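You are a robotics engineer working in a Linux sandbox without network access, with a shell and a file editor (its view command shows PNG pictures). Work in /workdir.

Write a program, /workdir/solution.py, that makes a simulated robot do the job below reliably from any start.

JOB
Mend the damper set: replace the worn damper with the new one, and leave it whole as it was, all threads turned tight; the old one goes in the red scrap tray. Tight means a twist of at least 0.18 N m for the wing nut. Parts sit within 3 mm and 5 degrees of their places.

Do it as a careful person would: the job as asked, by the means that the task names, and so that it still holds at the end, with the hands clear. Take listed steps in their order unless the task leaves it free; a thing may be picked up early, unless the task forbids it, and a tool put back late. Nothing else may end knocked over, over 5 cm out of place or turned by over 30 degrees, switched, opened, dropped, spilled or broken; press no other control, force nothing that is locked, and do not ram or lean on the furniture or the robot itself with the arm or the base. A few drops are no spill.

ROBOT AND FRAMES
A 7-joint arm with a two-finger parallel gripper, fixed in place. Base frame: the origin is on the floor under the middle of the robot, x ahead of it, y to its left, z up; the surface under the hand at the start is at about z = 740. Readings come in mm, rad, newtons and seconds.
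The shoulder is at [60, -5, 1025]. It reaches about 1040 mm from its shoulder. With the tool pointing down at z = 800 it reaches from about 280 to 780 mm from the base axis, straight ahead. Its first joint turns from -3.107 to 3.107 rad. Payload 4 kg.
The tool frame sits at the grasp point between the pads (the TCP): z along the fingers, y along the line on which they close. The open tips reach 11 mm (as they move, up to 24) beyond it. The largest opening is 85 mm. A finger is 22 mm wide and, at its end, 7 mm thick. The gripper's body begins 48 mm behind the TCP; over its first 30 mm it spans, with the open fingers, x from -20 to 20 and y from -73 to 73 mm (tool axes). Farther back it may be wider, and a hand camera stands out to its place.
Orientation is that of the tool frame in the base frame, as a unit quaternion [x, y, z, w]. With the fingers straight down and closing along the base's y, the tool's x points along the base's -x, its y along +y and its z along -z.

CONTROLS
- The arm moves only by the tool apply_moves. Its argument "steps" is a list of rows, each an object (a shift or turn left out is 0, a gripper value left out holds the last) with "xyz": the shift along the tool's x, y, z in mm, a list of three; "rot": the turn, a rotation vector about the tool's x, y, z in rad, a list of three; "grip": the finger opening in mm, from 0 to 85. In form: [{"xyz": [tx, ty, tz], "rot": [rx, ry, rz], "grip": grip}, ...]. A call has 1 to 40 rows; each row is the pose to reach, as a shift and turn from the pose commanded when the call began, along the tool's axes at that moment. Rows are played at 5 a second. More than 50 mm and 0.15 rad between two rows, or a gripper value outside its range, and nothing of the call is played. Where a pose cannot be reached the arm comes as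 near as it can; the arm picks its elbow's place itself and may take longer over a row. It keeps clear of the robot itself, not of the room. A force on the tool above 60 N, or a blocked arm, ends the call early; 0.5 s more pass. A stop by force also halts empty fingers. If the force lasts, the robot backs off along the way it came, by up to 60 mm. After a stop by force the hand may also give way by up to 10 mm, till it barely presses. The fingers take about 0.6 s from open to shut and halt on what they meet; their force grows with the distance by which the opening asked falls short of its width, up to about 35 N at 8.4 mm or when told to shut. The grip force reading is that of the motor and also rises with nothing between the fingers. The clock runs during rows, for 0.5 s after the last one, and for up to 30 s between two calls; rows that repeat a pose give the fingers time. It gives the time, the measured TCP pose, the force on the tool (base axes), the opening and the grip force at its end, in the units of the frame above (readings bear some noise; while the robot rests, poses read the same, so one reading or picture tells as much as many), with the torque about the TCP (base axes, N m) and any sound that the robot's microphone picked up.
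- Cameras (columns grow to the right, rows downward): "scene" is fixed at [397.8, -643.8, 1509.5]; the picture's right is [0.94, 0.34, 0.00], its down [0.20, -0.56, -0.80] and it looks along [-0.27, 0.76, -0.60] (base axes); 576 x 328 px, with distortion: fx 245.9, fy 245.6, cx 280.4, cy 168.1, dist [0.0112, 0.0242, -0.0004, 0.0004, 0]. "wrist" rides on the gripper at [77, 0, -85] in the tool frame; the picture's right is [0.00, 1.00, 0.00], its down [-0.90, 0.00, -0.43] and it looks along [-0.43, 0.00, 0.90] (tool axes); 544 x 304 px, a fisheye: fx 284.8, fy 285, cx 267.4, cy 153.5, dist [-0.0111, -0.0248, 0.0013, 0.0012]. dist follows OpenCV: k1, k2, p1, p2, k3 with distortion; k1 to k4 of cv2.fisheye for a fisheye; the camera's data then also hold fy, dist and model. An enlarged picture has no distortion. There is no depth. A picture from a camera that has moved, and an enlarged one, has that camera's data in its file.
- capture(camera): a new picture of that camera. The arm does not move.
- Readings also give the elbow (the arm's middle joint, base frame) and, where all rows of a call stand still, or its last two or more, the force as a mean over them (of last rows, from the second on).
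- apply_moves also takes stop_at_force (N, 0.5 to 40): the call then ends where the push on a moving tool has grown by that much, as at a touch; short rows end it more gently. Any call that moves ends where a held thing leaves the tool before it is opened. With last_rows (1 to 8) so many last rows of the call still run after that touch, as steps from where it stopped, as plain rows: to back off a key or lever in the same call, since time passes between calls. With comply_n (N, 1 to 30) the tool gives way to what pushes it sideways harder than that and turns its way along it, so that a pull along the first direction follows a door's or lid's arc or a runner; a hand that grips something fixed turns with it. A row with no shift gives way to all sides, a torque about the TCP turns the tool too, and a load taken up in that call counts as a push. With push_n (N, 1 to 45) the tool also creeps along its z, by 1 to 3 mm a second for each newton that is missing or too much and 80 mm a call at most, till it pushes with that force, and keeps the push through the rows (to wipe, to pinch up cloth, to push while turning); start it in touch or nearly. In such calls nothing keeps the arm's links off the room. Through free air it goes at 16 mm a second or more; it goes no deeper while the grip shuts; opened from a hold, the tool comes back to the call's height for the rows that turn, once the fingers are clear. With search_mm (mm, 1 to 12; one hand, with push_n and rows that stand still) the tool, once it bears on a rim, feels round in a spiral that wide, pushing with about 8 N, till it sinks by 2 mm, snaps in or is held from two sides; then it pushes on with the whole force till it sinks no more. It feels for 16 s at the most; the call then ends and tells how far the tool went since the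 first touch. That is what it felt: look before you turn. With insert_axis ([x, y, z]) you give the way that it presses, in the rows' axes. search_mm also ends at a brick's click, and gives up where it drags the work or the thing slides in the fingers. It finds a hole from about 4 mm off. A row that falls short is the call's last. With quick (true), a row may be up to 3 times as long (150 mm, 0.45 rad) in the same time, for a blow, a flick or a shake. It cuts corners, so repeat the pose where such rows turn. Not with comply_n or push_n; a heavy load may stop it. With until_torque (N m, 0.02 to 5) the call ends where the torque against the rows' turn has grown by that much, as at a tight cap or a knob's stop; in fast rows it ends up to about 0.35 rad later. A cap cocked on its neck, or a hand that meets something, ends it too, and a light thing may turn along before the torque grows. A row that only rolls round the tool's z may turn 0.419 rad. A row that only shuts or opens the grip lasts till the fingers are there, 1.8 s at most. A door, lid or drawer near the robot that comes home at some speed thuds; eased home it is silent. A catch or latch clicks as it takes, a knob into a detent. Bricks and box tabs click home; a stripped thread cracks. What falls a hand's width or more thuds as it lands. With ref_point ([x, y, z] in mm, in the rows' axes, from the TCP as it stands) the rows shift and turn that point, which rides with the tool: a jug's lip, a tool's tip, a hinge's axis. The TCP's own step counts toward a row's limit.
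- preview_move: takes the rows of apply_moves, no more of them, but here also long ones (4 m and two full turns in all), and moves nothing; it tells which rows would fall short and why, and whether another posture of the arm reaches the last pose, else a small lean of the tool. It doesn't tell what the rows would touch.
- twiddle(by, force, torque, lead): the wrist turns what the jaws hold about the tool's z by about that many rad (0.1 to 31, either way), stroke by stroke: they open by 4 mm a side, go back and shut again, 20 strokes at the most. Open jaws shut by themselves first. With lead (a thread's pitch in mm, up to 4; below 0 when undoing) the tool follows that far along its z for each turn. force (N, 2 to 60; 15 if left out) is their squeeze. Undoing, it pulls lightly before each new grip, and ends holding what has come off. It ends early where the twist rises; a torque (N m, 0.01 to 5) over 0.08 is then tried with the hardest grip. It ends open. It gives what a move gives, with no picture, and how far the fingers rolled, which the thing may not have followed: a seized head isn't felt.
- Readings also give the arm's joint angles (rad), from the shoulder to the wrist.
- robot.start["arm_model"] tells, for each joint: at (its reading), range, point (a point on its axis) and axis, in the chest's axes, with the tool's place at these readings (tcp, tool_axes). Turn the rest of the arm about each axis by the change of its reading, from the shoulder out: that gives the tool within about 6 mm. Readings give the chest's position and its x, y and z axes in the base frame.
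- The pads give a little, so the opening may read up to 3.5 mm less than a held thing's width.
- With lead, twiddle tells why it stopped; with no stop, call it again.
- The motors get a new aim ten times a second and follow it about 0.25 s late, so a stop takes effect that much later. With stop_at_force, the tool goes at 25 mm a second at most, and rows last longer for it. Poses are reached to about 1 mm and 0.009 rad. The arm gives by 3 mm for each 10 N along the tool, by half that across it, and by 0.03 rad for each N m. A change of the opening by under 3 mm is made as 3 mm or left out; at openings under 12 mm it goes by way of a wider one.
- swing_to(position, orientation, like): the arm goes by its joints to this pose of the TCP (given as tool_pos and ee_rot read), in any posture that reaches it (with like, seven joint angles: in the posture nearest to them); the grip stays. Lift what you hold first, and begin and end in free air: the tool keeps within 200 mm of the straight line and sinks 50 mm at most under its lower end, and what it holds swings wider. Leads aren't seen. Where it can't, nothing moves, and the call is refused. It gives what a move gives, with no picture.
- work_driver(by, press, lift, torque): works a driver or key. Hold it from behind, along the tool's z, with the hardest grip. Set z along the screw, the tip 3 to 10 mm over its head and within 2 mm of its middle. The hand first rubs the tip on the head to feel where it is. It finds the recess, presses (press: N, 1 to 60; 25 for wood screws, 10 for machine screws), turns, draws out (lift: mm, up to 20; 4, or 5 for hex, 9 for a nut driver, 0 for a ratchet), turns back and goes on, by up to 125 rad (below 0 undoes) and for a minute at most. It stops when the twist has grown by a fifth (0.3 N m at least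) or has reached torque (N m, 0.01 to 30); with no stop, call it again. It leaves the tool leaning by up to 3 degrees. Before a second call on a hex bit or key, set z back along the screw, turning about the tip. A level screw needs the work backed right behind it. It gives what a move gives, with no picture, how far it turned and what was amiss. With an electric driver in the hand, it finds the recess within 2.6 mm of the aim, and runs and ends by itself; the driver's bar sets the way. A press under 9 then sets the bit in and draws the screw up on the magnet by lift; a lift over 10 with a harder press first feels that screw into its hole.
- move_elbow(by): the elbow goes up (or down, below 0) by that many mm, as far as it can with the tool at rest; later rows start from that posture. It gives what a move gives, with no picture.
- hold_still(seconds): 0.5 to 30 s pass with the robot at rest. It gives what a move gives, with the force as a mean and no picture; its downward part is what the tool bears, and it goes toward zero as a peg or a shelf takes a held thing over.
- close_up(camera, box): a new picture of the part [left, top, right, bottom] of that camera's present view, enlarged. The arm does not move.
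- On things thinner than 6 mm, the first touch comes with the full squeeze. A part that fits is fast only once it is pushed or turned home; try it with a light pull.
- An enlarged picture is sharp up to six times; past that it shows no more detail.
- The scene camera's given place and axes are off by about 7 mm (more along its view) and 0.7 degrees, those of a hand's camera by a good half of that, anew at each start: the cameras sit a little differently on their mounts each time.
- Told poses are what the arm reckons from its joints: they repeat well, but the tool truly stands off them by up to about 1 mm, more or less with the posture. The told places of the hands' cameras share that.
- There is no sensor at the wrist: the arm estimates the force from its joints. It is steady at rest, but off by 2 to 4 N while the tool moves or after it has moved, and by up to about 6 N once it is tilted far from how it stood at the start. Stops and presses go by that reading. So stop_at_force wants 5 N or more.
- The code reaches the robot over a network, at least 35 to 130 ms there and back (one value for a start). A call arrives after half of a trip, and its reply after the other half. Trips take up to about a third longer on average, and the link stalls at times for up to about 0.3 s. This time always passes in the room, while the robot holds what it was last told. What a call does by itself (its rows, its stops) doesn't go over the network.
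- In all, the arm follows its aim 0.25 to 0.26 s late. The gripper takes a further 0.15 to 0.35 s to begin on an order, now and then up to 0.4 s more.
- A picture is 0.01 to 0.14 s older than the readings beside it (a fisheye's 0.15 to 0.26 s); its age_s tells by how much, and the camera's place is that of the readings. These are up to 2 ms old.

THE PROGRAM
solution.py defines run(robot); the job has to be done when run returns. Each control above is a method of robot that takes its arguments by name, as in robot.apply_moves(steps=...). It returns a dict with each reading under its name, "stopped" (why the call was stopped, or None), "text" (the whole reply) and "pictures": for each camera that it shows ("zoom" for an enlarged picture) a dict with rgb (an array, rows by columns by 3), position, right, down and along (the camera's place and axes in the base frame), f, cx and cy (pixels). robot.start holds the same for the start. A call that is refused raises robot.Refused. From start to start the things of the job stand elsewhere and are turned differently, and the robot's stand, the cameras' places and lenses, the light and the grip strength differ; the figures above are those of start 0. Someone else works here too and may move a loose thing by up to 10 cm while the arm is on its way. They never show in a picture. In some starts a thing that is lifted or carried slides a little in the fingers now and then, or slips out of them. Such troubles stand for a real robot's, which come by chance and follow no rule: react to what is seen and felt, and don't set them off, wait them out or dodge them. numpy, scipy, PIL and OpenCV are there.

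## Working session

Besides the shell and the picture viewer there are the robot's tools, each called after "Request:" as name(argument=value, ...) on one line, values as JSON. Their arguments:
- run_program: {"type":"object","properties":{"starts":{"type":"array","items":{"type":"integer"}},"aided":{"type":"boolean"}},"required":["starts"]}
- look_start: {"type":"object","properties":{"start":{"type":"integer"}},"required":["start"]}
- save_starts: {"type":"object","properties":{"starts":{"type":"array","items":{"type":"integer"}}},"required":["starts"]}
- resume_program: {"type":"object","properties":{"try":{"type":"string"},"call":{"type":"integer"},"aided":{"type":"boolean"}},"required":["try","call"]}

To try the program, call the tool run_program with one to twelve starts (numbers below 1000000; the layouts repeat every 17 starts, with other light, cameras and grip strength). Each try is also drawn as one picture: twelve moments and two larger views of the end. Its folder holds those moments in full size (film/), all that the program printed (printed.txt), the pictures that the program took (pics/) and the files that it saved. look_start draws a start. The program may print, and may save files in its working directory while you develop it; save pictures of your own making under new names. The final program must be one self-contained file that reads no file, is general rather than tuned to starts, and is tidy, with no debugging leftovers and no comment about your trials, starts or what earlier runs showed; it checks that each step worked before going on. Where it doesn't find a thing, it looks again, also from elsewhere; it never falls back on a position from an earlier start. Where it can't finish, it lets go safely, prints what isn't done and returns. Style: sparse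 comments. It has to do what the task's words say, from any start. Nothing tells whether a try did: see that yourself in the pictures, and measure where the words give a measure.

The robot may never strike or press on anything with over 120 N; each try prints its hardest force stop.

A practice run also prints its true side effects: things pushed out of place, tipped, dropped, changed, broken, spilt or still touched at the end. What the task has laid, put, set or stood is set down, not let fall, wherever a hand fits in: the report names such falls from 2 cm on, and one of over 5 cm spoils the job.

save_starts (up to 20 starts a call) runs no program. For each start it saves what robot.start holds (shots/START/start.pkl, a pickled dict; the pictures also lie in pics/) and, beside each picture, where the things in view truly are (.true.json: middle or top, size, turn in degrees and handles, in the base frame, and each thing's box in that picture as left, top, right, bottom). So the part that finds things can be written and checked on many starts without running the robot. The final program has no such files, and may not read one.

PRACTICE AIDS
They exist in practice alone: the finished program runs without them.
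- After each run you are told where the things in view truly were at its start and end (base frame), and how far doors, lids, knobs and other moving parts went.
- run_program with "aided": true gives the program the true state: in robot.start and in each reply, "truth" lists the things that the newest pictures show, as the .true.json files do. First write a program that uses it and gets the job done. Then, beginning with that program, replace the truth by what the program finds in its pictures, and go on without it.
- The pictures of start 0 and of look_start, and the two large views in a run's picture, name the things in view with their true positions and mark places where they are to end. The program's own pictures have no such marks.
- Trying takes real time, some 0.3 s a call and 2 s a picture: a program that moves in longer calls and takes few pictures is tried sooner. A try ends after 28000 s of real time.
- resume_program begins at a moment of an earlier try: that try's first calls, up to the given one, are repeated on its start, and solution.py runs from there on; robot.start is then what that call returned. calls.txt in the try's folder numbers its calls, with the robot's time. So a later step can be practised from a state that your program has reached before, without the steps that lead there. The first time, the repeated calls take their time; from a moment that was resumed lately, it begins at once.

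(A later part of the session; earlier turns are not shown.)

View /workdir/pics/m_wrist0.png

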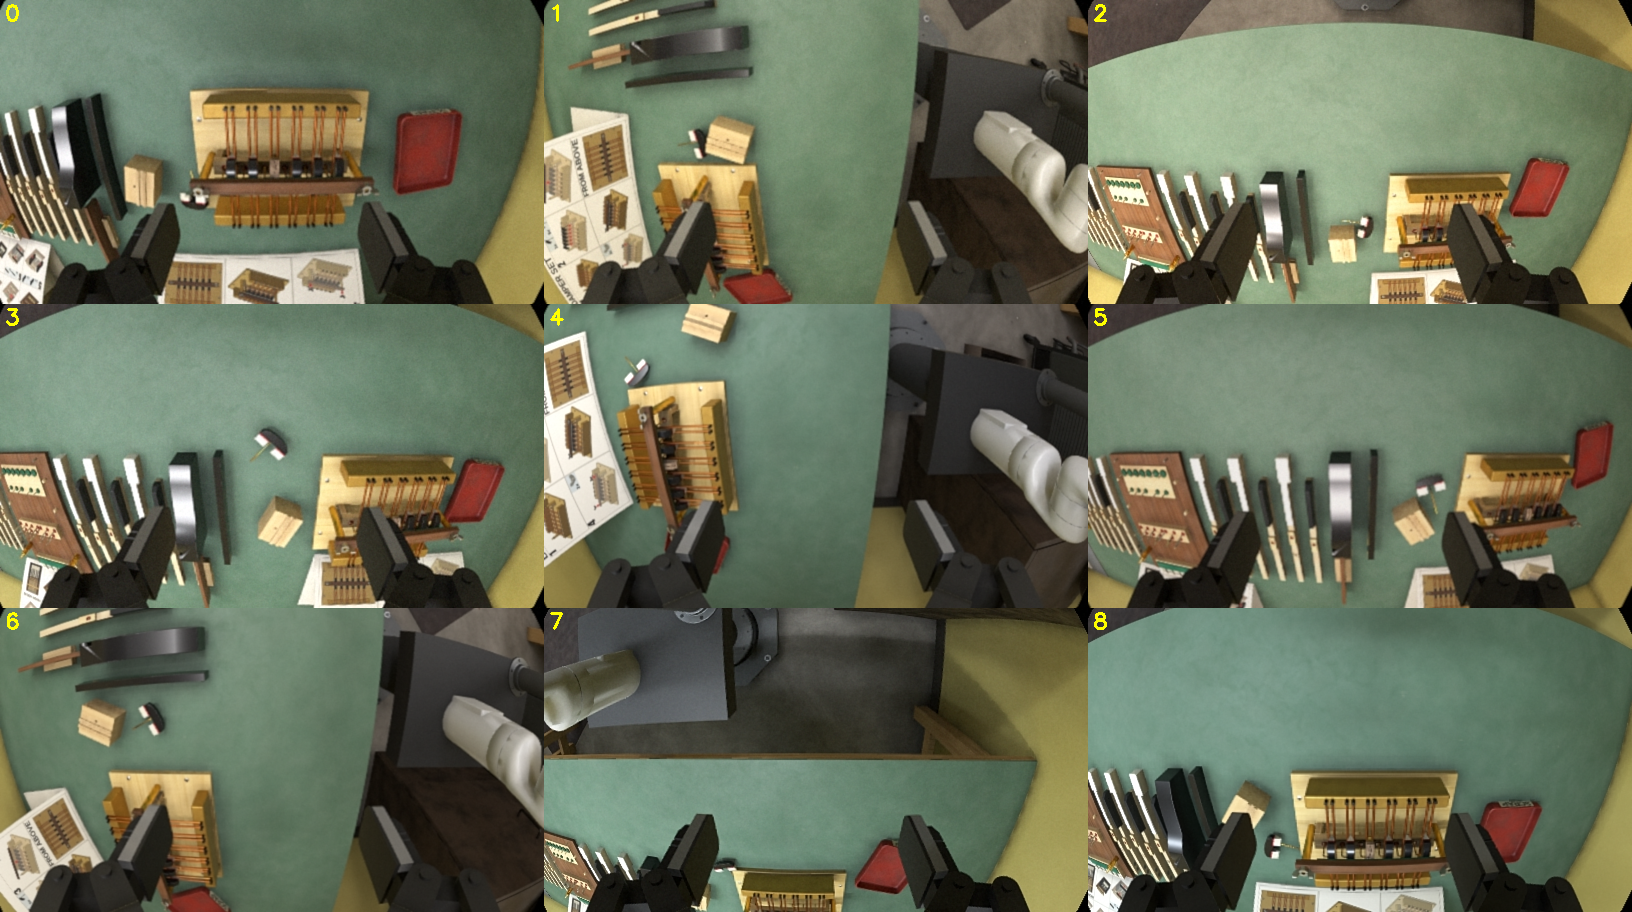

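View /workdir/pics/m_scene0.png

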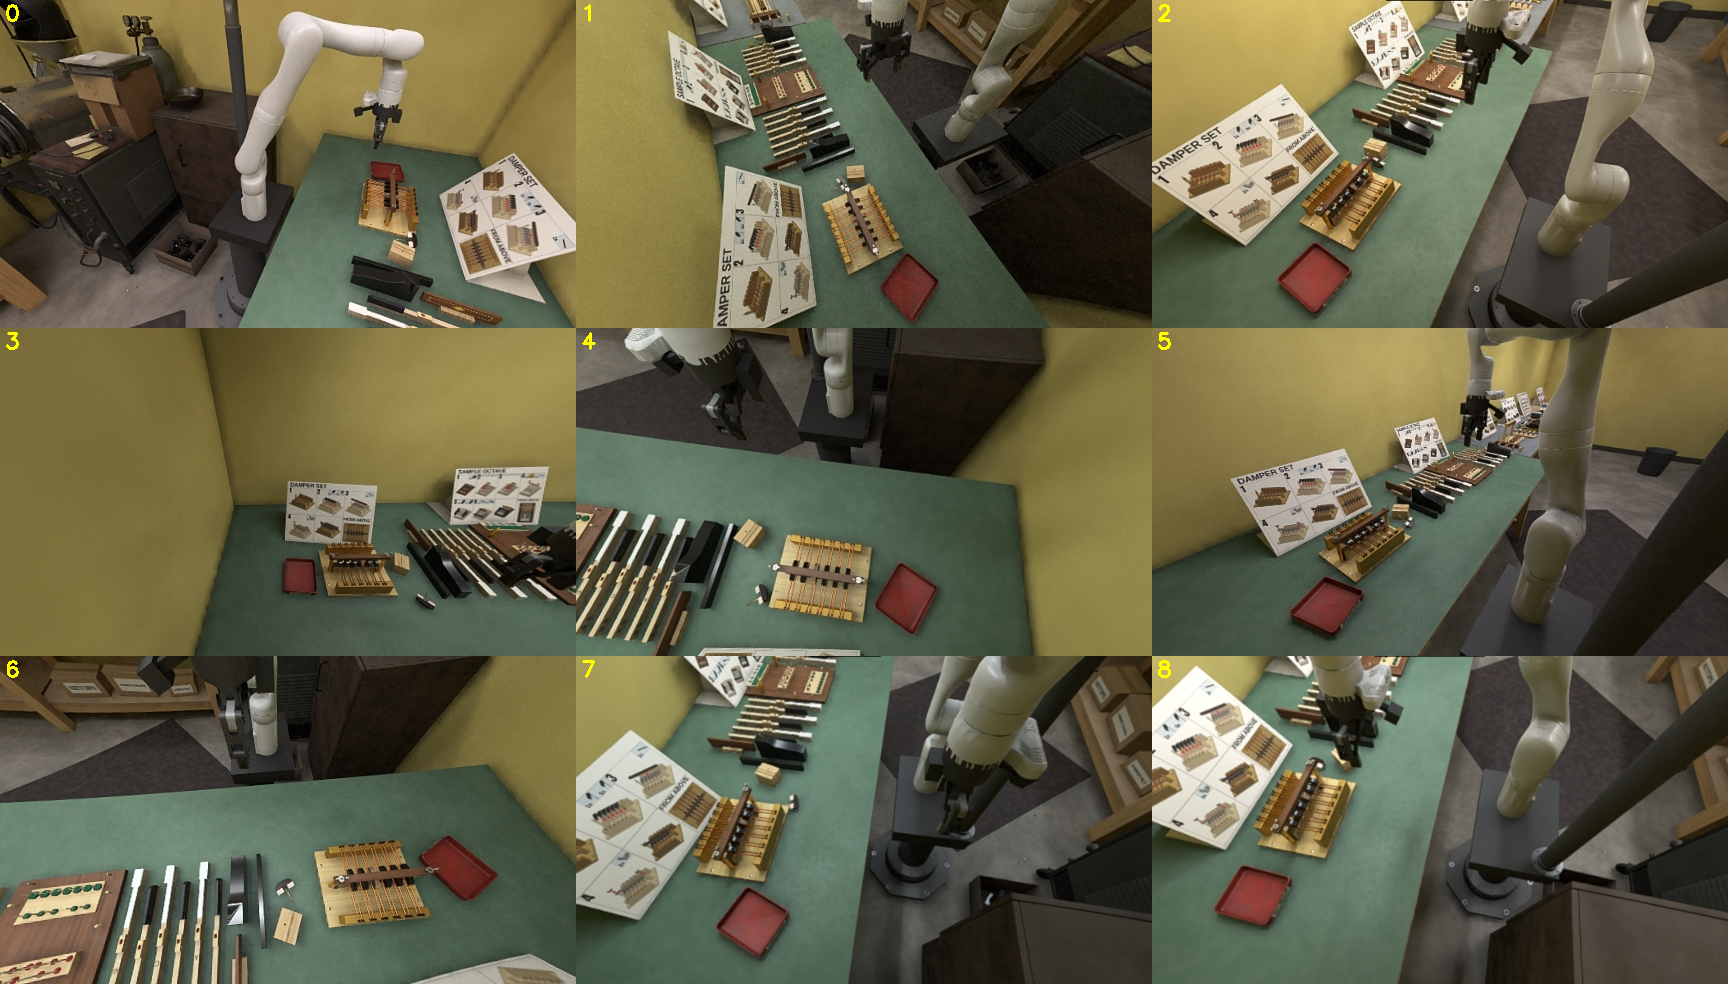

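View /workdir/pics/m_wrist1.png

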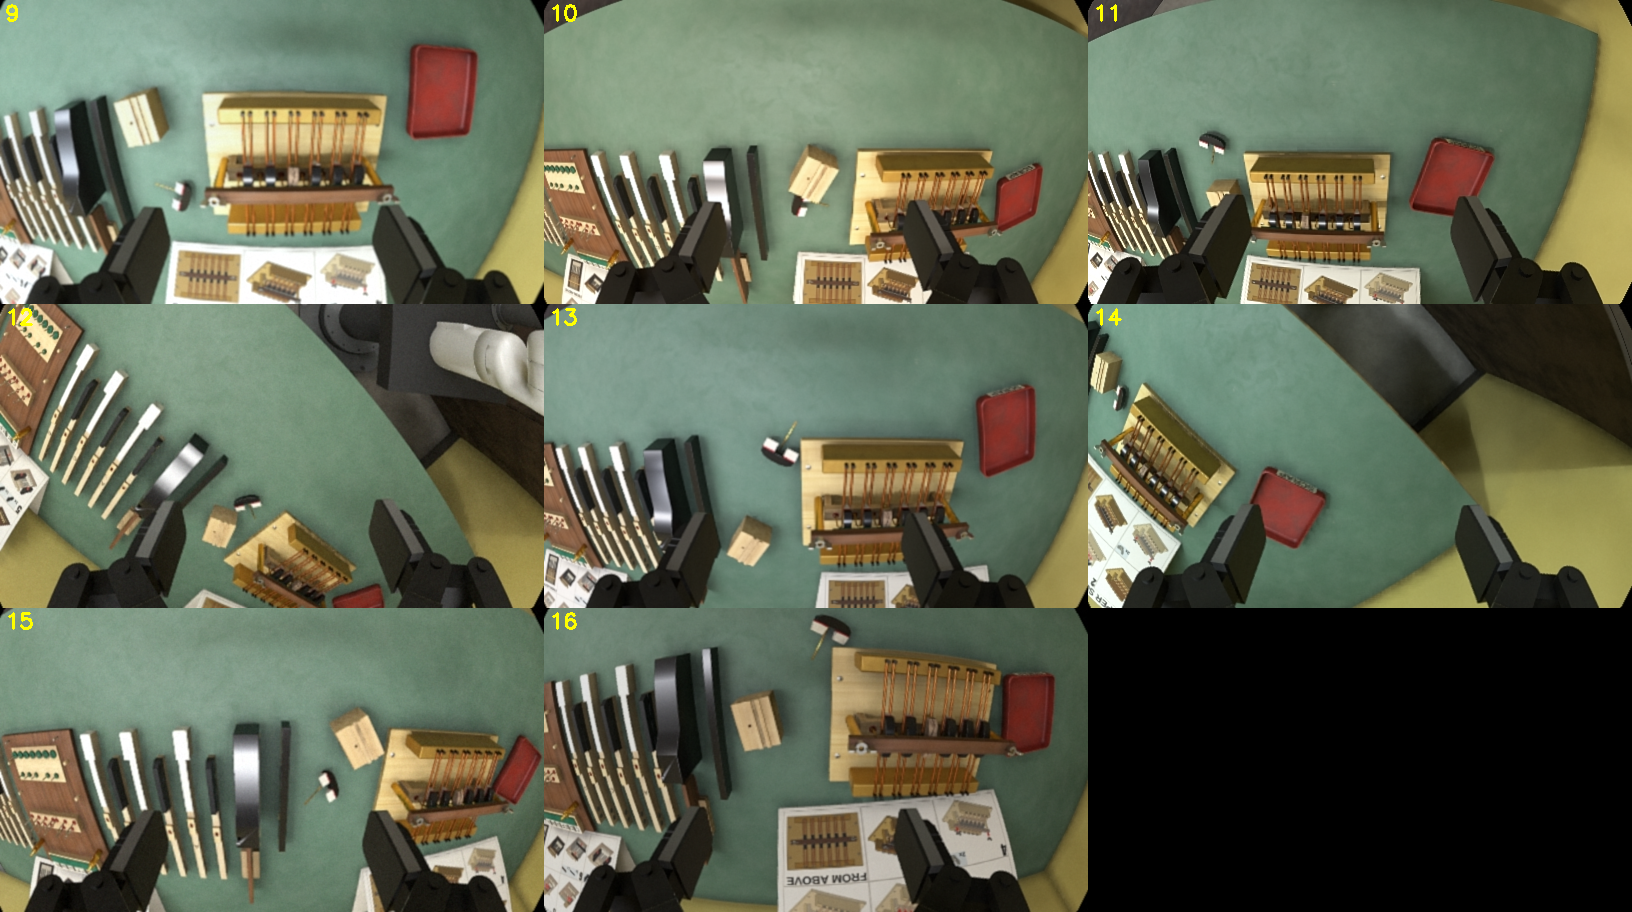

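View /workdir/pics/m_scene1.png

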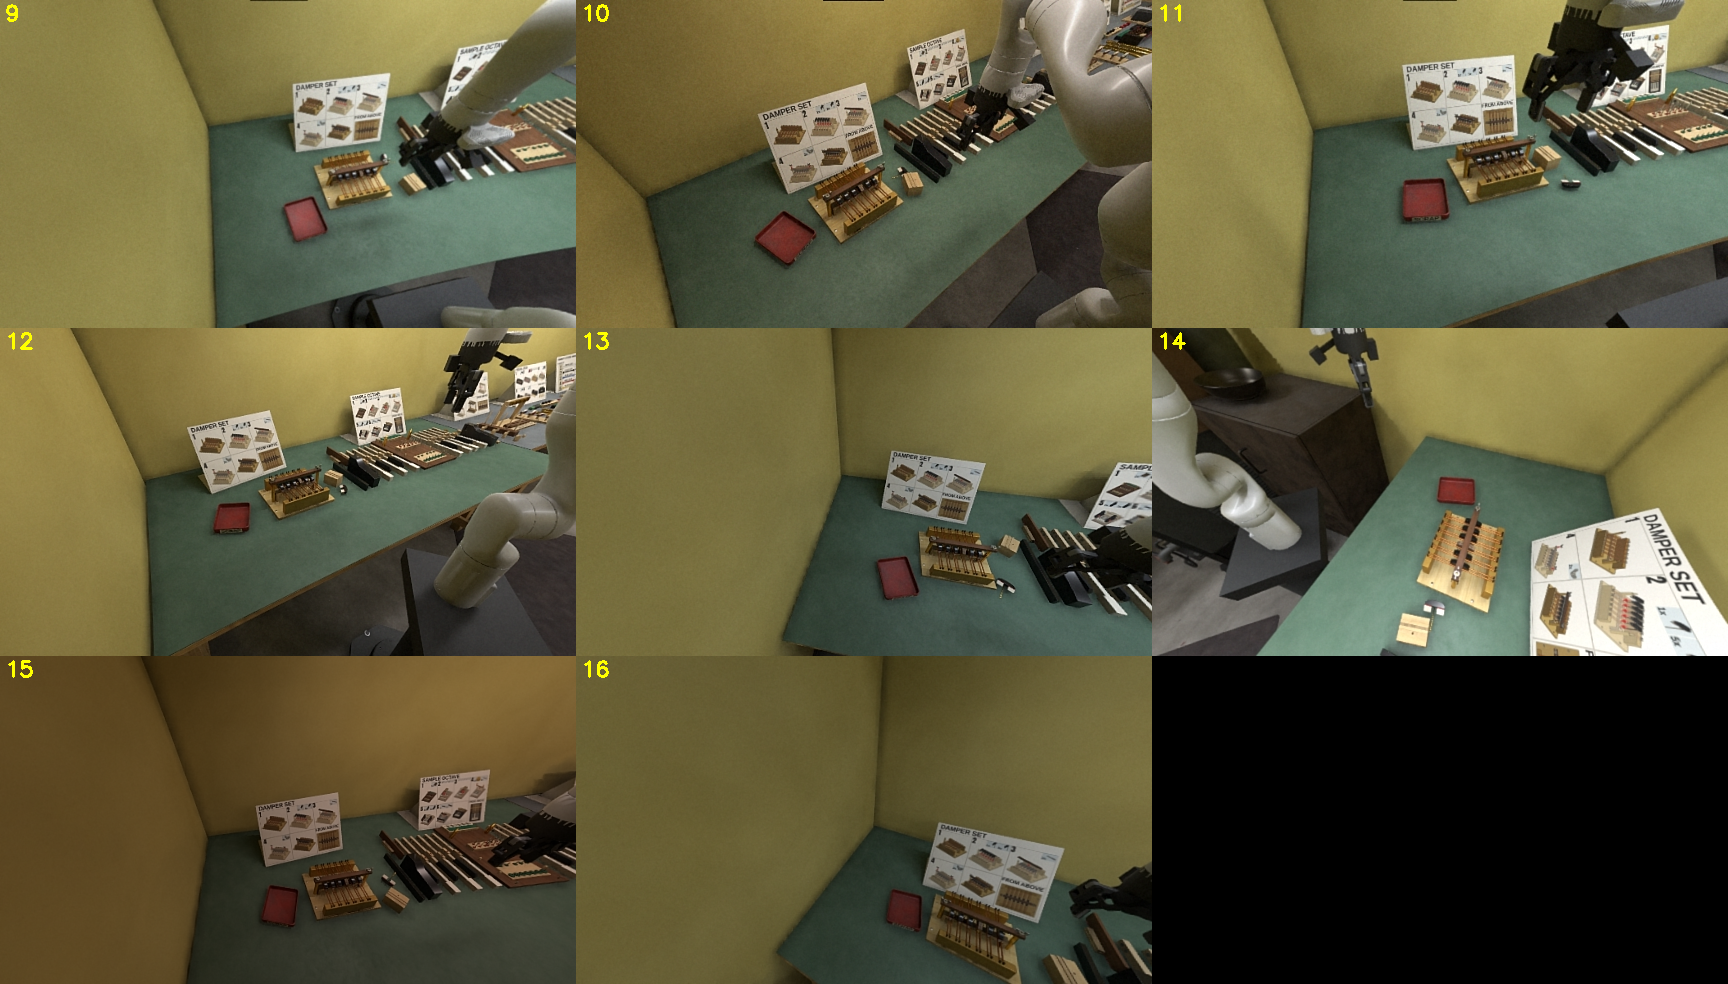

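```bash
mkdir -p /workdir/dev; cd /workdir; cat > dev/base.py <<'E'
import numpy as np, cv2, pickle
from scipy.spatial.transform import Rotation as Rot

def unit(v):
    v=np.asarray(v,float); return v/np.linalg.norm(v)
def rz(a): return Rot.from_euler('z',a).as_matrix()
DOWN=np.diag([-1.,1,-1])
def down(yaw,pitch=0,roll=0):
    return rz(yaw)@DOWN@Rot.from_euler('y',pitch).as_matrix()@Rot.from_euler('x',roll).as_matrix()

class Arm:
    def __init__(s,robot):
        s.r=robot; s.take(robot.start); s.p=s.pos.copy(); s.R=s.rot.copy(); s.n=0
    def take(s,o):
        s.o=o; s.pos=np.array(o['tool_pos'],float); s.rot=Rot.from_quat(o['ee_rot']).as_matrix()
        s.f=np.array(o['ft_force'],float)
        return o
    def sync(s):
        s.p=s.pos.copy(); s.R=s.rot.copy()
    def log(s,tag=''):
        o=s.o
        print(tag,'t',o['t'],'pos',o['tool_pos'],'cmd',np.round(s.p,1),'F',o['ft_force'],'T',o['wrist_torque'],'open',o['opening'],o['gripper_force'],'q',o['joint angles'],'stop',o['stopped'])
    def move(s,p=None,R=None,grip=None,step=40,rstep=0.13,hold=0,**kw):
        p=s.p if p is None else np.asarray(p,float); R=s.R if R is None else R
        while True:
            d=s.R.T@(p-s.p); w=Rot.from_matrix(s.R.T@R).as_rotvec()
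            n=max(1,int(np.ceil(max(np.linalg.norm(d)/step,np.linalg.norm(w)/rstep))))
            m=min(n,40-hold)
            rows=[{'xyz':(d*k/n).tolist(),'rot':(w*k/n).tolist()} for k in range(1,m+1)]
            rows+=[dict(rows[-1]) for _ in range(hold)]
            if grip is not None:
                for r in rows: r['grip']=grip
            o=s.take(s.r.apply_moves(steps=rows,**kw))
            if o['stopped']:
                s.sync(); return o
            s.p=s.p+s.R@d*m/n; s.R=s.R@Rot.from_rotvec(w*m/n).as_matrix()
            if m==n: return o
    def grip(s,g,hold=2):
        return s.take(s.r.apply_moves(steps=[{'grip':g}]*hold))
    def swing(s,p,R,like=None):
        kw={} if like is None else {'like':list(like)}
        o=s.take(s.r.swing_to(position=[float(x) for x in p],orientation=Rot.from_matrix(R).as_quat().tolist(),**kw))
        s.p=np.array(p,float); s.R=R.copy(); return o
    def look(s,cam_pos,target,yaw):
        """tool pose that puts the camera at cam_pos looking at target"""
        a=unit(np.array(target,float)-cam_pos)
        r=rz(yaw)@np.array([0,1.,0]); r=unit(r-a*(r@a)); d=np.cross(a,r)
        C=np.array([[0,1,0],[-0.9026,0,-0.4306],[-0.4306,0,0.9026]]).T
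        R=np.array([r,d,a]).T@C.T
        R=Rot.from_matrix(R).as_matrix()
        return np.array(cam_pos,float)-R@np.array([77,0,-85.]),R
    def shot(s,name,box=None,cam='wrist'):
        o=s.r.capture(camera=cam) if box is None else s.r.close_up(camera=cam,box=[int(b) for b in box])
        pic=o['pictures']['zoom' if box is not None else cam]
        cv2.imwrite(f'{name}.png',pic['rgb'][...,::-1])
        pickle.dump({k:v for k,v in pic.items()},open(f'{name}.pkl','wb'))
        return pic
E
cat > dev/e1.py <<'E'
def run(robot):
    A=Arm(robot)
    print(robot.start.get('truth'))
    o=robot.close_up(camera='scene',box=[430,140,576,290]); print(o.keys(), o['text'], {k:(v if k!='rgb' else v.shape) for k,v in o['pictures']['zoom'].items()})
    o=A.move([466,190,1060]); print(o.keys(), o['pictures'].keys(), o['text'])
    def view(name,c,t,yaw,boxes):
        p,R=A.look(np.array(c,float),t,yaw)
        A.move(p,R); A.log(name)
        A.shot(name)
        for i,b in enumerate(boxes):
            pic=A.shot(f'{name}_{i}',b); print(pic['rgb'].shape,pic['f'])
    # leaflet
    view('leaf',[500,205,1130],[826,205,900],0,[[120,20,420,190],[130,60,230,160],[220,60,320,160],[310,60,410,160],[130,140,230,220],[220,140,320,220],[310,140,410,220]])
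    view('set',[440,210,1040],[580,210,810],0,[[122,60,422,230],[200,110,340,190]])
    view('new',[620,40,980],[650,50,750],0,[[200,100,340,200]])
E
cat dev/base.py dev/e1.py > solution.py
```

```text
(no output)
```

Request:
run_program(starts=[0], aided=true)

```text
start 0: the program ran to its end; ended at 9 s after 18 calls; force stops 0; side effects: none; picture: runs/003_start0/film.png
truly, at the start (base frame, mm): damper middle [580.0, 281.0, 802.0], turned -90.0 degrees; damper middle [580.0, 252.0, 802.0], turned -90.0 degrees; damper middle [580.0, 223.0, 802.0], turned -90.0 degrees; new damper middle [650.0, 60.0, 750.0], turned 94.0 degrees; damper middle [580.0, 165.0, 802.0], turned -90.0 degrees; damper middle [580.0, 136.0, 802.0], turned -90.0 degrees; damper rail middle [580.0, 210.0, 848.0], turned -90.0 degrees; wing nut middle [580.0, 318.0, 865.0], turned -90.0 degrees; wing nut middle [580.0, 102.0, 865.0], turned -90.0 degrees; worn damper middle [580.0, 194.0, 802.0], turned -90.0 degrees; red scrap tray top [577.0, 476.0, 744.0], turned 97.0 degrees; damper stand middle [624.0, -24.0, 766.0], turned -103.0 degrees; key slip middle [590.0, -99.0, 757.0], turned 0.0 degrees; scrap tray middle [577.0, 476.0, 752.0], turned -83.0 degrees
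truly, at the end (base frame, mm): damper middle [580.0, 281.0, 802.0], turned -90.0 degrees; damper middle [580.0, 252.0, 802.0], turned -90.0 degrees; damper middle [580.0, 223.0, 802.0], turned -90.0 degrees; new damper middle [650.0, 60.0, 750.0], turned 94.0 degrees; damper middle [580.0, 165.0, 802.0], turned -90.0 degrees; damper middle [580.0, 136.0, 802.0], turned -90.0 degrees; damper rail middle [580.0, 210.0, 848.0], turned -90.0 degrees; wing nut middle [580.0, 318.0, 865.0], turned -90.0 degrees; wing nut middle [580.0, 102.0, 865.0], turned -90.0 degrees; worn damper middle [580.0, 194.0, 802.0], turned -90.0 degrees; red scrap tray top [577.0, 476.0, 744.0], turned 97.0 degrees; damper stand middle [624.0, -24.0, 766.0], turned -103.0 degrees; key slip middle [590.0, -99.0, 757.0], turned 0.0 degrees; bass key block middle [562.0, -157.0, 784.0], turned -90.0 degrees; name board middle [765.0, -160.0, 770.0], turned 0.0 degrees; slotted rest middle [765.0, -160.0, 749.0], turned -90.0 degrees
_top_z': [856.0, 874.0]}, {'name': 'worn damper', 'centre': [580.0, 194.0, 802.0], 'size': [22.0, 54.0, 69.0], 'yaw': -90.0, 'tilt': 0, 'foot_top_z': [767.0, 836.0]}, {'name': 'red scrap tray', 'top': [577.0, 476.0, 744.0], 'size': [120.0, 140.0], 'yaw': 97.0}, {'name': 'damper stand', 'centre': [624.0, -24.0, 766.0], 'size': [54.0, 70.0, 52.0], 'yaw': -103.0, 'tilt': 0, 'foot_top_z': [740.0, 792.0]}, {'name': 'key slip', 'centre': [590.0, -99.0, 757.0], 'size': [243.0, 13.0, 34.0], 'yaw': 0.0, 'tilt': 0, 'foot_top_z': [740.0, 774.0]}, {'name': 'scrap tray', 'centre': [577.0, 476.0, 752.0], 'size': [130.0, 150.0, 25.0], 'yaw': -83.0, 'tilt': 0, 'foot_top_z': [740.0, 765.0]}]
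dict_keys(['stopped', 'text', '2.20 times; it has an f, cx and cy of its own', 'truth', 'pictures']) 2.20 times; it has an f, cx and cy of its own {'position': array([ 397.8, -643.8, 1509.5]), 'right': array([0.942 , 0.3356, 0.    ]), 'down': array([ 0.1998, -0.5608, -0.8035]), 'along': array([-0.2696,  0.7569, -0.5953]), 'f': 541.8, 'cx': -72.6, 'cy': 61.3, 'age_s': 0.096, 'rgb': (326, 576, 3)}
dict_keys(['stopped', 'text', 't', 'tool_pos', 'ee_rot', 'ft_force', 'wrist_torque', 'opening', 'gripper_force', 'joint angles', 'elbow', "joints allow a turn about the tool's z of", 'chest position', 'chest axes', 'truth', 'pictures']) dict_keys([]) t: 0.9
tool_pos: [465.6, 189.5, 1059.7]
ee_rot: [0.0, 1.0, 0.0, 0.0]
ft_force: [0.2, -0.5, 1.3]
wrist_torque: [0.08, -0.08, 0.12]
opening: 85.2
gripper_force: 0.2
joint angles: [0.019, 0.403, -0.632, 1.389, 0.237, 1.426, 2.494]
elbow: [221.8, -3.1, 1413.1]
joints allow a turn about the tool's z of: [5.934, -1.222]
chest position: [0.0, -0.0, 1024.9]
chest axes: [[1.0, 0.0, 0.0], [0.0, 1.0, 0.0], [0.0, 0.0, 1.0]]
leaf t 2.3 pos [608.0, 205.4, 1093.9] cmd [ 608.7  205.  1093.5] F [1.4, -0.3, -1.6] T [-0.11, 0.11, -0.12] open 85.2 0.2 q [0.113, 0.389, -0.543, 1.403, 0.557, 1.021, 2.354] stop None
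(544, 544, 3) 420.8
(544, 544, 3) 1301.2
(544, 544, 3) 1473.6
(544, 544, 3) 1281.0
(544, 544, 3) 1340.4
(544, 544, 3) 1504.2
(544, 544, 3) 1322.0
set t 5.0 pos [525.1, 210.5, 963.3] cmd [525.2 210.  963.3] F [0.0, 0.2, -0.8] T [-0.02, -0.08, 0.06] open 85.2 0.0 q [0.086, 0.553, -0.59, 1.491, 0.4, 1.121, 2.384] stop None
(544, 544, 3) 443.6
(544, 544, 3) 1075.1
new t 8.2 pos [667.1, 45.6, 876.2] cmd [666.8  44.7 875.4] F [-0.5, -1.0, -1.1] T [0.07, -0.05, -0.17] open 85.2 0.2 q [-0.038, 1.222, -0.515, 0.412, 0.391, 1.862, 2.985] stop None
(544, 544, 3) 1069.1
```

```bash
cd /workdir; ls runs/003_start0 runs/003_start0/*; cat runs/003_start0/calls.txt | cut -c1-200
```

```text
runs/003_start0/calls.txt
runs/003_start0/film.png
runs/003_start0/leaf.pkl
runs/003_start0/leaf.png
runs/003_start0/leaf_0.pkl
runs/003_start0/leaf_0.png
runs/003_start0/leaf_1.pkl
runs/003_start0/leaf_1.png
runs/003_start0/leaf_2.pkl
runs/003_start0/leaf_2.png
runs/003_start0/leaf_3.pkl
runs/003_start0/leaf_3.png
runs/003_start0/leaf_4.pkl
runs/003_start0/leaf_4.png
runs/003_start0/leaf_5.pkl
runs/003_start0/leaf_5.png
runs/003_start0/leaf_6.pkl
runs/003_start0/leaf_6.png
runs/003_start0/new.pkl
runs/003_start0/new.png
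runs/003_start0/new_0.pkl
runs/003_start0/new_0.png
runs/003_start0/printed.txt
runs/003_start0/set.pkl
runs/003_start0/set.png
runs/003_start0/set_0.pkl
runs/003_start0/set_0.png
runs/003_start0/set_1.pkl
runs/003_start0/set_1.png
runs/003_start0/solution.py

runs/003_start0:
calls.txt
film
film.png
leaf.pkl
leaf.png
leaf_0.pkl
leaf_0.png
leaf_1.pkl
leaf_1.png
leaf_2.pkl
leaf_2.png
leaf_3.pkl
leaf_3.png
leaf_4.pkl
leaf_4.png
leaf_5.pkl
leaf_5.png
leaf_6.pkl
leaf_6.png
new.pkl
new.png
new_0.pkl
new_0.png
pics
printed.txt
set.pkl
set.png
set_0.pkl
set_0.png
set_1.pkl
set_1.png
solution.py

runs/003_start0/film:
00_0s.png
01_0s.png
02_0s.png
03_5s.png
04_5s.png
05_5s.png
06_5s.png
07_5s.png
08_5s.png
09_9s.png
10_9s.png
11_9s.png

runs/003_start0/pics:
000_scene.json
000_scene.png
000_wrist.json
000_wrist.png
001_zoom.json
001_zoom.png
004_wrist.json
004_wrist.png
005_zoom.json
005_zoom.png
006_zoom.json
006_zoom.png
007_zoom.json
007_zoom.png
008_zoom.json
008_zoom.png
009_zoom.json
009_zoom.png
010_zoom.json
010_zoom.png
011_zoom.json
011_zoom.png
013_wrist.json
013_wrist.png
015_zoom.json
015_zoom.png
016_zoom.json
016_zoom.png
018_wrist.json
018_wrist.png
019_zoom.json
019_zoom.png
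1 0.1 s close_up
2 0.9 s apply_moves
3 2.3 s apply_moves
4 2.5 s capture
5 2.6 s close_up
6 2.8 s close_up
7 2.9 s close_up
8 3.1 s close_up
9 3.2 s close_up
10 3.4 s close_up
11 3.5 s close_up
12 5.0 s apply_moves
13 5.1 s capture
14 5.2 s close_up
15 5.4 s close_up
16 8.2 s apply_moves
17 8.3 s capture
18 8.5 s close_up
```

View /workdir/runs/003_start0/leaf_0.png

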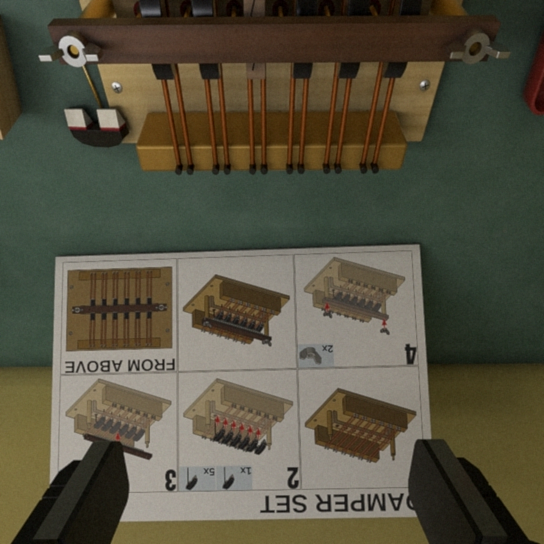

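View /workdir/runs/003_start0/set_0.png

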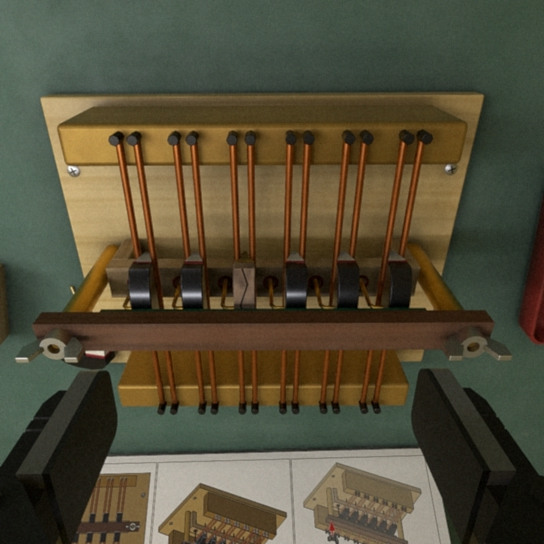

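View /workdir/runs/003_start0/set_1.png

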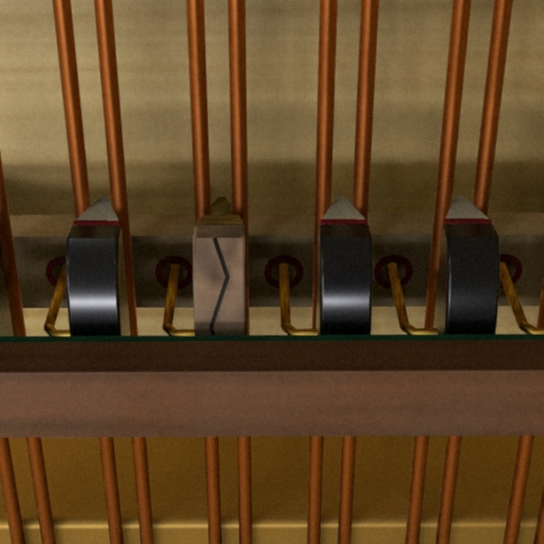

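View /workdir/runs/003_start0/new_0.png

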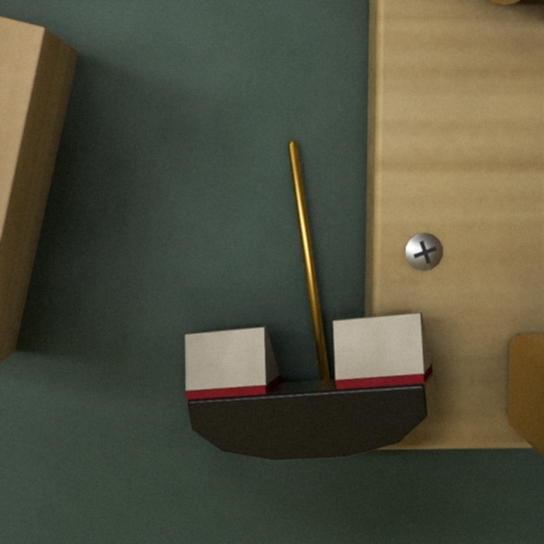

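View /workdir/runs/003_start0/film.png

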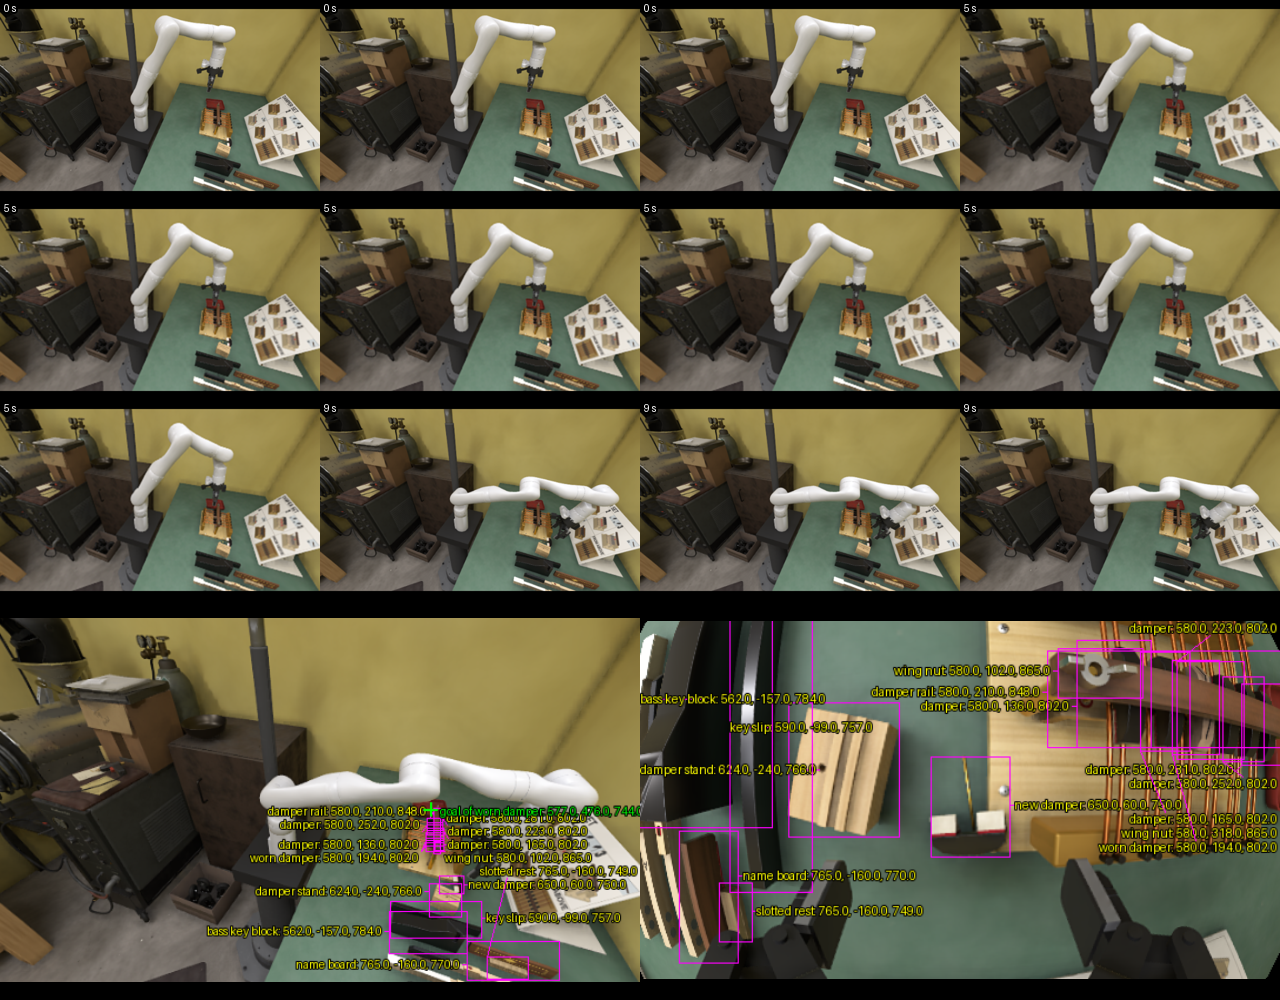

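```bash
cd /workdir; cat > dev/e1.py <<'E'
def run(robot):
    A=Arm(robot)
    def view(name,c,t,yaw,boxes):
        p,R=A.look(np.array(c,float),t,yaw)
        A.move(p,R,hold=2); A.log(name)
        for i,b in enumerate(boxes):
            pic=A.shot(f'{name}_{i}',b)
    def box(cx,cy,h): return [cx-h,cy-h,cx+h,cy+h]
    view('front',[370,194,900],[580,194,815],0,[box(267,153,110),box(267,153,45),box(140,100,45)])
    view('front2',[420,102,920],[580,102,862],0,[box(267,153,45)])
    A.move(A.p+[0,0,80])
    view('top',[510,102,1000],[580,102,862],0,[box(267,153,45)])
    view('stand',[560,-24,980],[624,-24,790],0,[box(267,153,70)])
    view('newa',[590,10,980],[650,60,750],0.5,[box(267,153,60)])
    A.move(A.p+[0,0,50])
    view('side',[560,-150,990],[630,30,770],1.2,[box(267,153,110),box(267,153,50)])
    A.move([500,0,1000],down(0))
    A.move([500,400,1000],down(-1.0))
    view('side2',[540,480,920],[580,281,820],-1.4,[box(267,153,110),box(267,153,50)])
    A.move(A.p+[0,0,50])
E
cat dev/base.py dev/e1.py > solution.py
cat > dev/mont.py <<'E'
import sys,cv2,numpy as np
out=sys.argv[1]; cols=int(sys.argv[2]); fs=sys.argv[3:]
ims=[cv2.imread(f) for f in fs]
h=max(i.shape[0] for i in ims); w=max(i.shape[1] for i in ims)
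rows=(len(ims)+cols-1)//cols
M=np.zeros((rows*h,cols*w,3),np.uint8)
for k,(im,f) in enumerate(zip(ims,fs)):
    im=im.copy(); cv2.putText(im,f.split('/')[-1][:-4],(4,14),0,0.5,(0,255,255),1)
    M[k//cols*h:k//cols*h+im.shape[0],k%cols*w:k%cols*w+im.shape[1]]=im
cv2.imwrite(out,M)
E
```

```text
(no output)
```

Request:
run_program(starts=[0])

```text
start 0: the program ran to its end; ended at 26 s after 23 calls; force stops 0; side effects: none; picture: runs/004_start0/film.png
truly, at the start (base frame, mm): damper middle [580.0, 281.0, 802.0], turned -90.0 degrees; damper middle [580.0, 252.0, 802.0], turned -90.0 degrees; damper middle [580.0, 223.0, 802.0], turned -90.0 degrees; new damper middle [650.0, 60.0, 750.0], turned 94.0 degrees; damper middle [580.0, 165.0, 802.0], turned -90.0 degrees; damper middle [580.0, 136.0, 802.0], turned -90.0 degrees; damper rail middle [580.0, 210.0, 848.0], turned -90.0 degrees; wing nut middle [580.0, 318.0, 865.0], turned -90.0 degrees; wing nut middle [580.0, 102.0, 865.0], turned -90.0 degrees; worn damper middle [580.0, 194.0, 802.0], turned -90.0 degrees; red scrap tray top [577.0, 476.0, 744.0], turned 97.0 degrees; damper stand middle [624.0, -24.0, 766.0], turned -103.0 degrees; key slip middle [590.0, -99.0, 757.0], turned 0.0 degrees; scrap tray middle [577.0, 476.0, 752.0], turned -83.0 degrees
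truly, at the end (base frame, mm): damper middle [580.0, 281.0, 802.0], turned -90.0 degrees; damper middle [580.0, 252.0, 802.0], turned -90.0 degrees; damper middle [580.0, 223.0, 802.0], turned -90.0 degrees; new damper middle [650.0, 60.0, 750.0], turned 94.0 degrees; damper middle [580.0, 165.0, 802.0], turned -90.0 degrees; damper middle [580.0, 136.0, 802.0], turned -90.0 degrees; damper rail middle [580.0, 210.0, 848.0], turned -90.0 degrees; wing nut middle [580.0, 102.0, 865.0], turned -90.0 degrees; worn damper middle [580.0, 194.0, 802.0], turned -90.0 degrees; red scrap tray top [577.0, 476.0, 744.0], turned 97.0 degrees; damper stand middle [624.0, -24.0, 766.0], turned -103.0 degrees; leaflet middle [909.0, 173.0, 873.0], turned -88.0 degrees; key slip middle [590.0, -99.0, 757.0], turned 0.0 degrees; bass key block middle [562.0, -157.0, 784.0], turned -90.0 degrees; name board middle [765.0, -160.0, 770.0], turned 0.0 degrees; slotted rest middle [765.0, -160.0, 749.0], turned -90.0 degrees
front t 3.3 pos [483.9, 194.2, 889.7] cmd [484.2 194.  889.3] F [1.1, -0.2, -1.1] T [-0.14, -0.16, -0.01] open 85.2 0.0 q [0.326, 0.483, -0.529, 2.316, 1.857, 0.74, 0.698] stop None
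front2 t 5.3 pos [533.6, 101.5, 913.5] cmd [534.5 102.  913.5] F [0.0, -0.1, -0.8] T [-0.09, -0.05, 0.01] open 85.2 0.0 q [0.0, 0.396, -0.469, 2.344, 2.187, 0.534, 0.689] stop None
top t 9.8 pos [588.9, 102.1, 916.9] cmd [589.  102.  916.9] F [0.1, -1.2, 0.3] T [0.05, -0.09, -0.09] open 85.2 0.1 q [-0.192, 0.744, -0.712, 1.379, 0.513, 1.178, 2.569] stop None
stand t 11.8 pos [626.2, -24.1, 886.4] cmd [626.2 -24.  886.4] F [0.0, 0.4, -0.4] T [0.01, 0.04, -0.09] open 85.2 0.1 q [-0.333, 0.932, -0.681, 1.096, 0.518, 1.398, 2.864] stop None
newa t 14.0 pos [644.2, 47.8, 886.3] cmd [644.5  47.6 886.4] F [-0.2, -1.1, 0.2] T [0.06, -0.28, -0.21] open 85.2 0.1 q [-0.311, 1.204, -1.321, 0.953, 1.063, 1.709, 3.06] stop None
side t 16.6 pos [635.3, 28.0, 935.1] cmd [595.2 -59.4 929.1] F [-0.2, -1.1, -0.7] T [0.17, -0.01, -0.05] open 85.2 0.1 q [-0.358, 1.391, -1.97, 1.016, 1.543, 2.053, 3.061] stop None
side2 t 24.3 pos [649.5, 131.6, 884.7] cmd [561.9 369.  901. ] F [-0.1, 1.4, -0.9] T [-0.32, 0.0, -0.1] open 85.2 0.1 q [0.674, 1.0, 0.353, 1.019, 0.37, 1.351, 1.716] stop None
```

```bash
cd /workdir; r=runs/004_start0; python3 dev/mont.py pics/a.png 3 $r/front_0.png $r/front_1.png $r/front_2.png $r/front2_0.png $r/top_0.png $r/stand_0.png;  python3 dev/mont.py pics/b.png 3 $r/newa_0.png $r/side_0.png $r/side_1.png $r/side2_0.png $r/side2_1.png
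```

```text
(no output)
```

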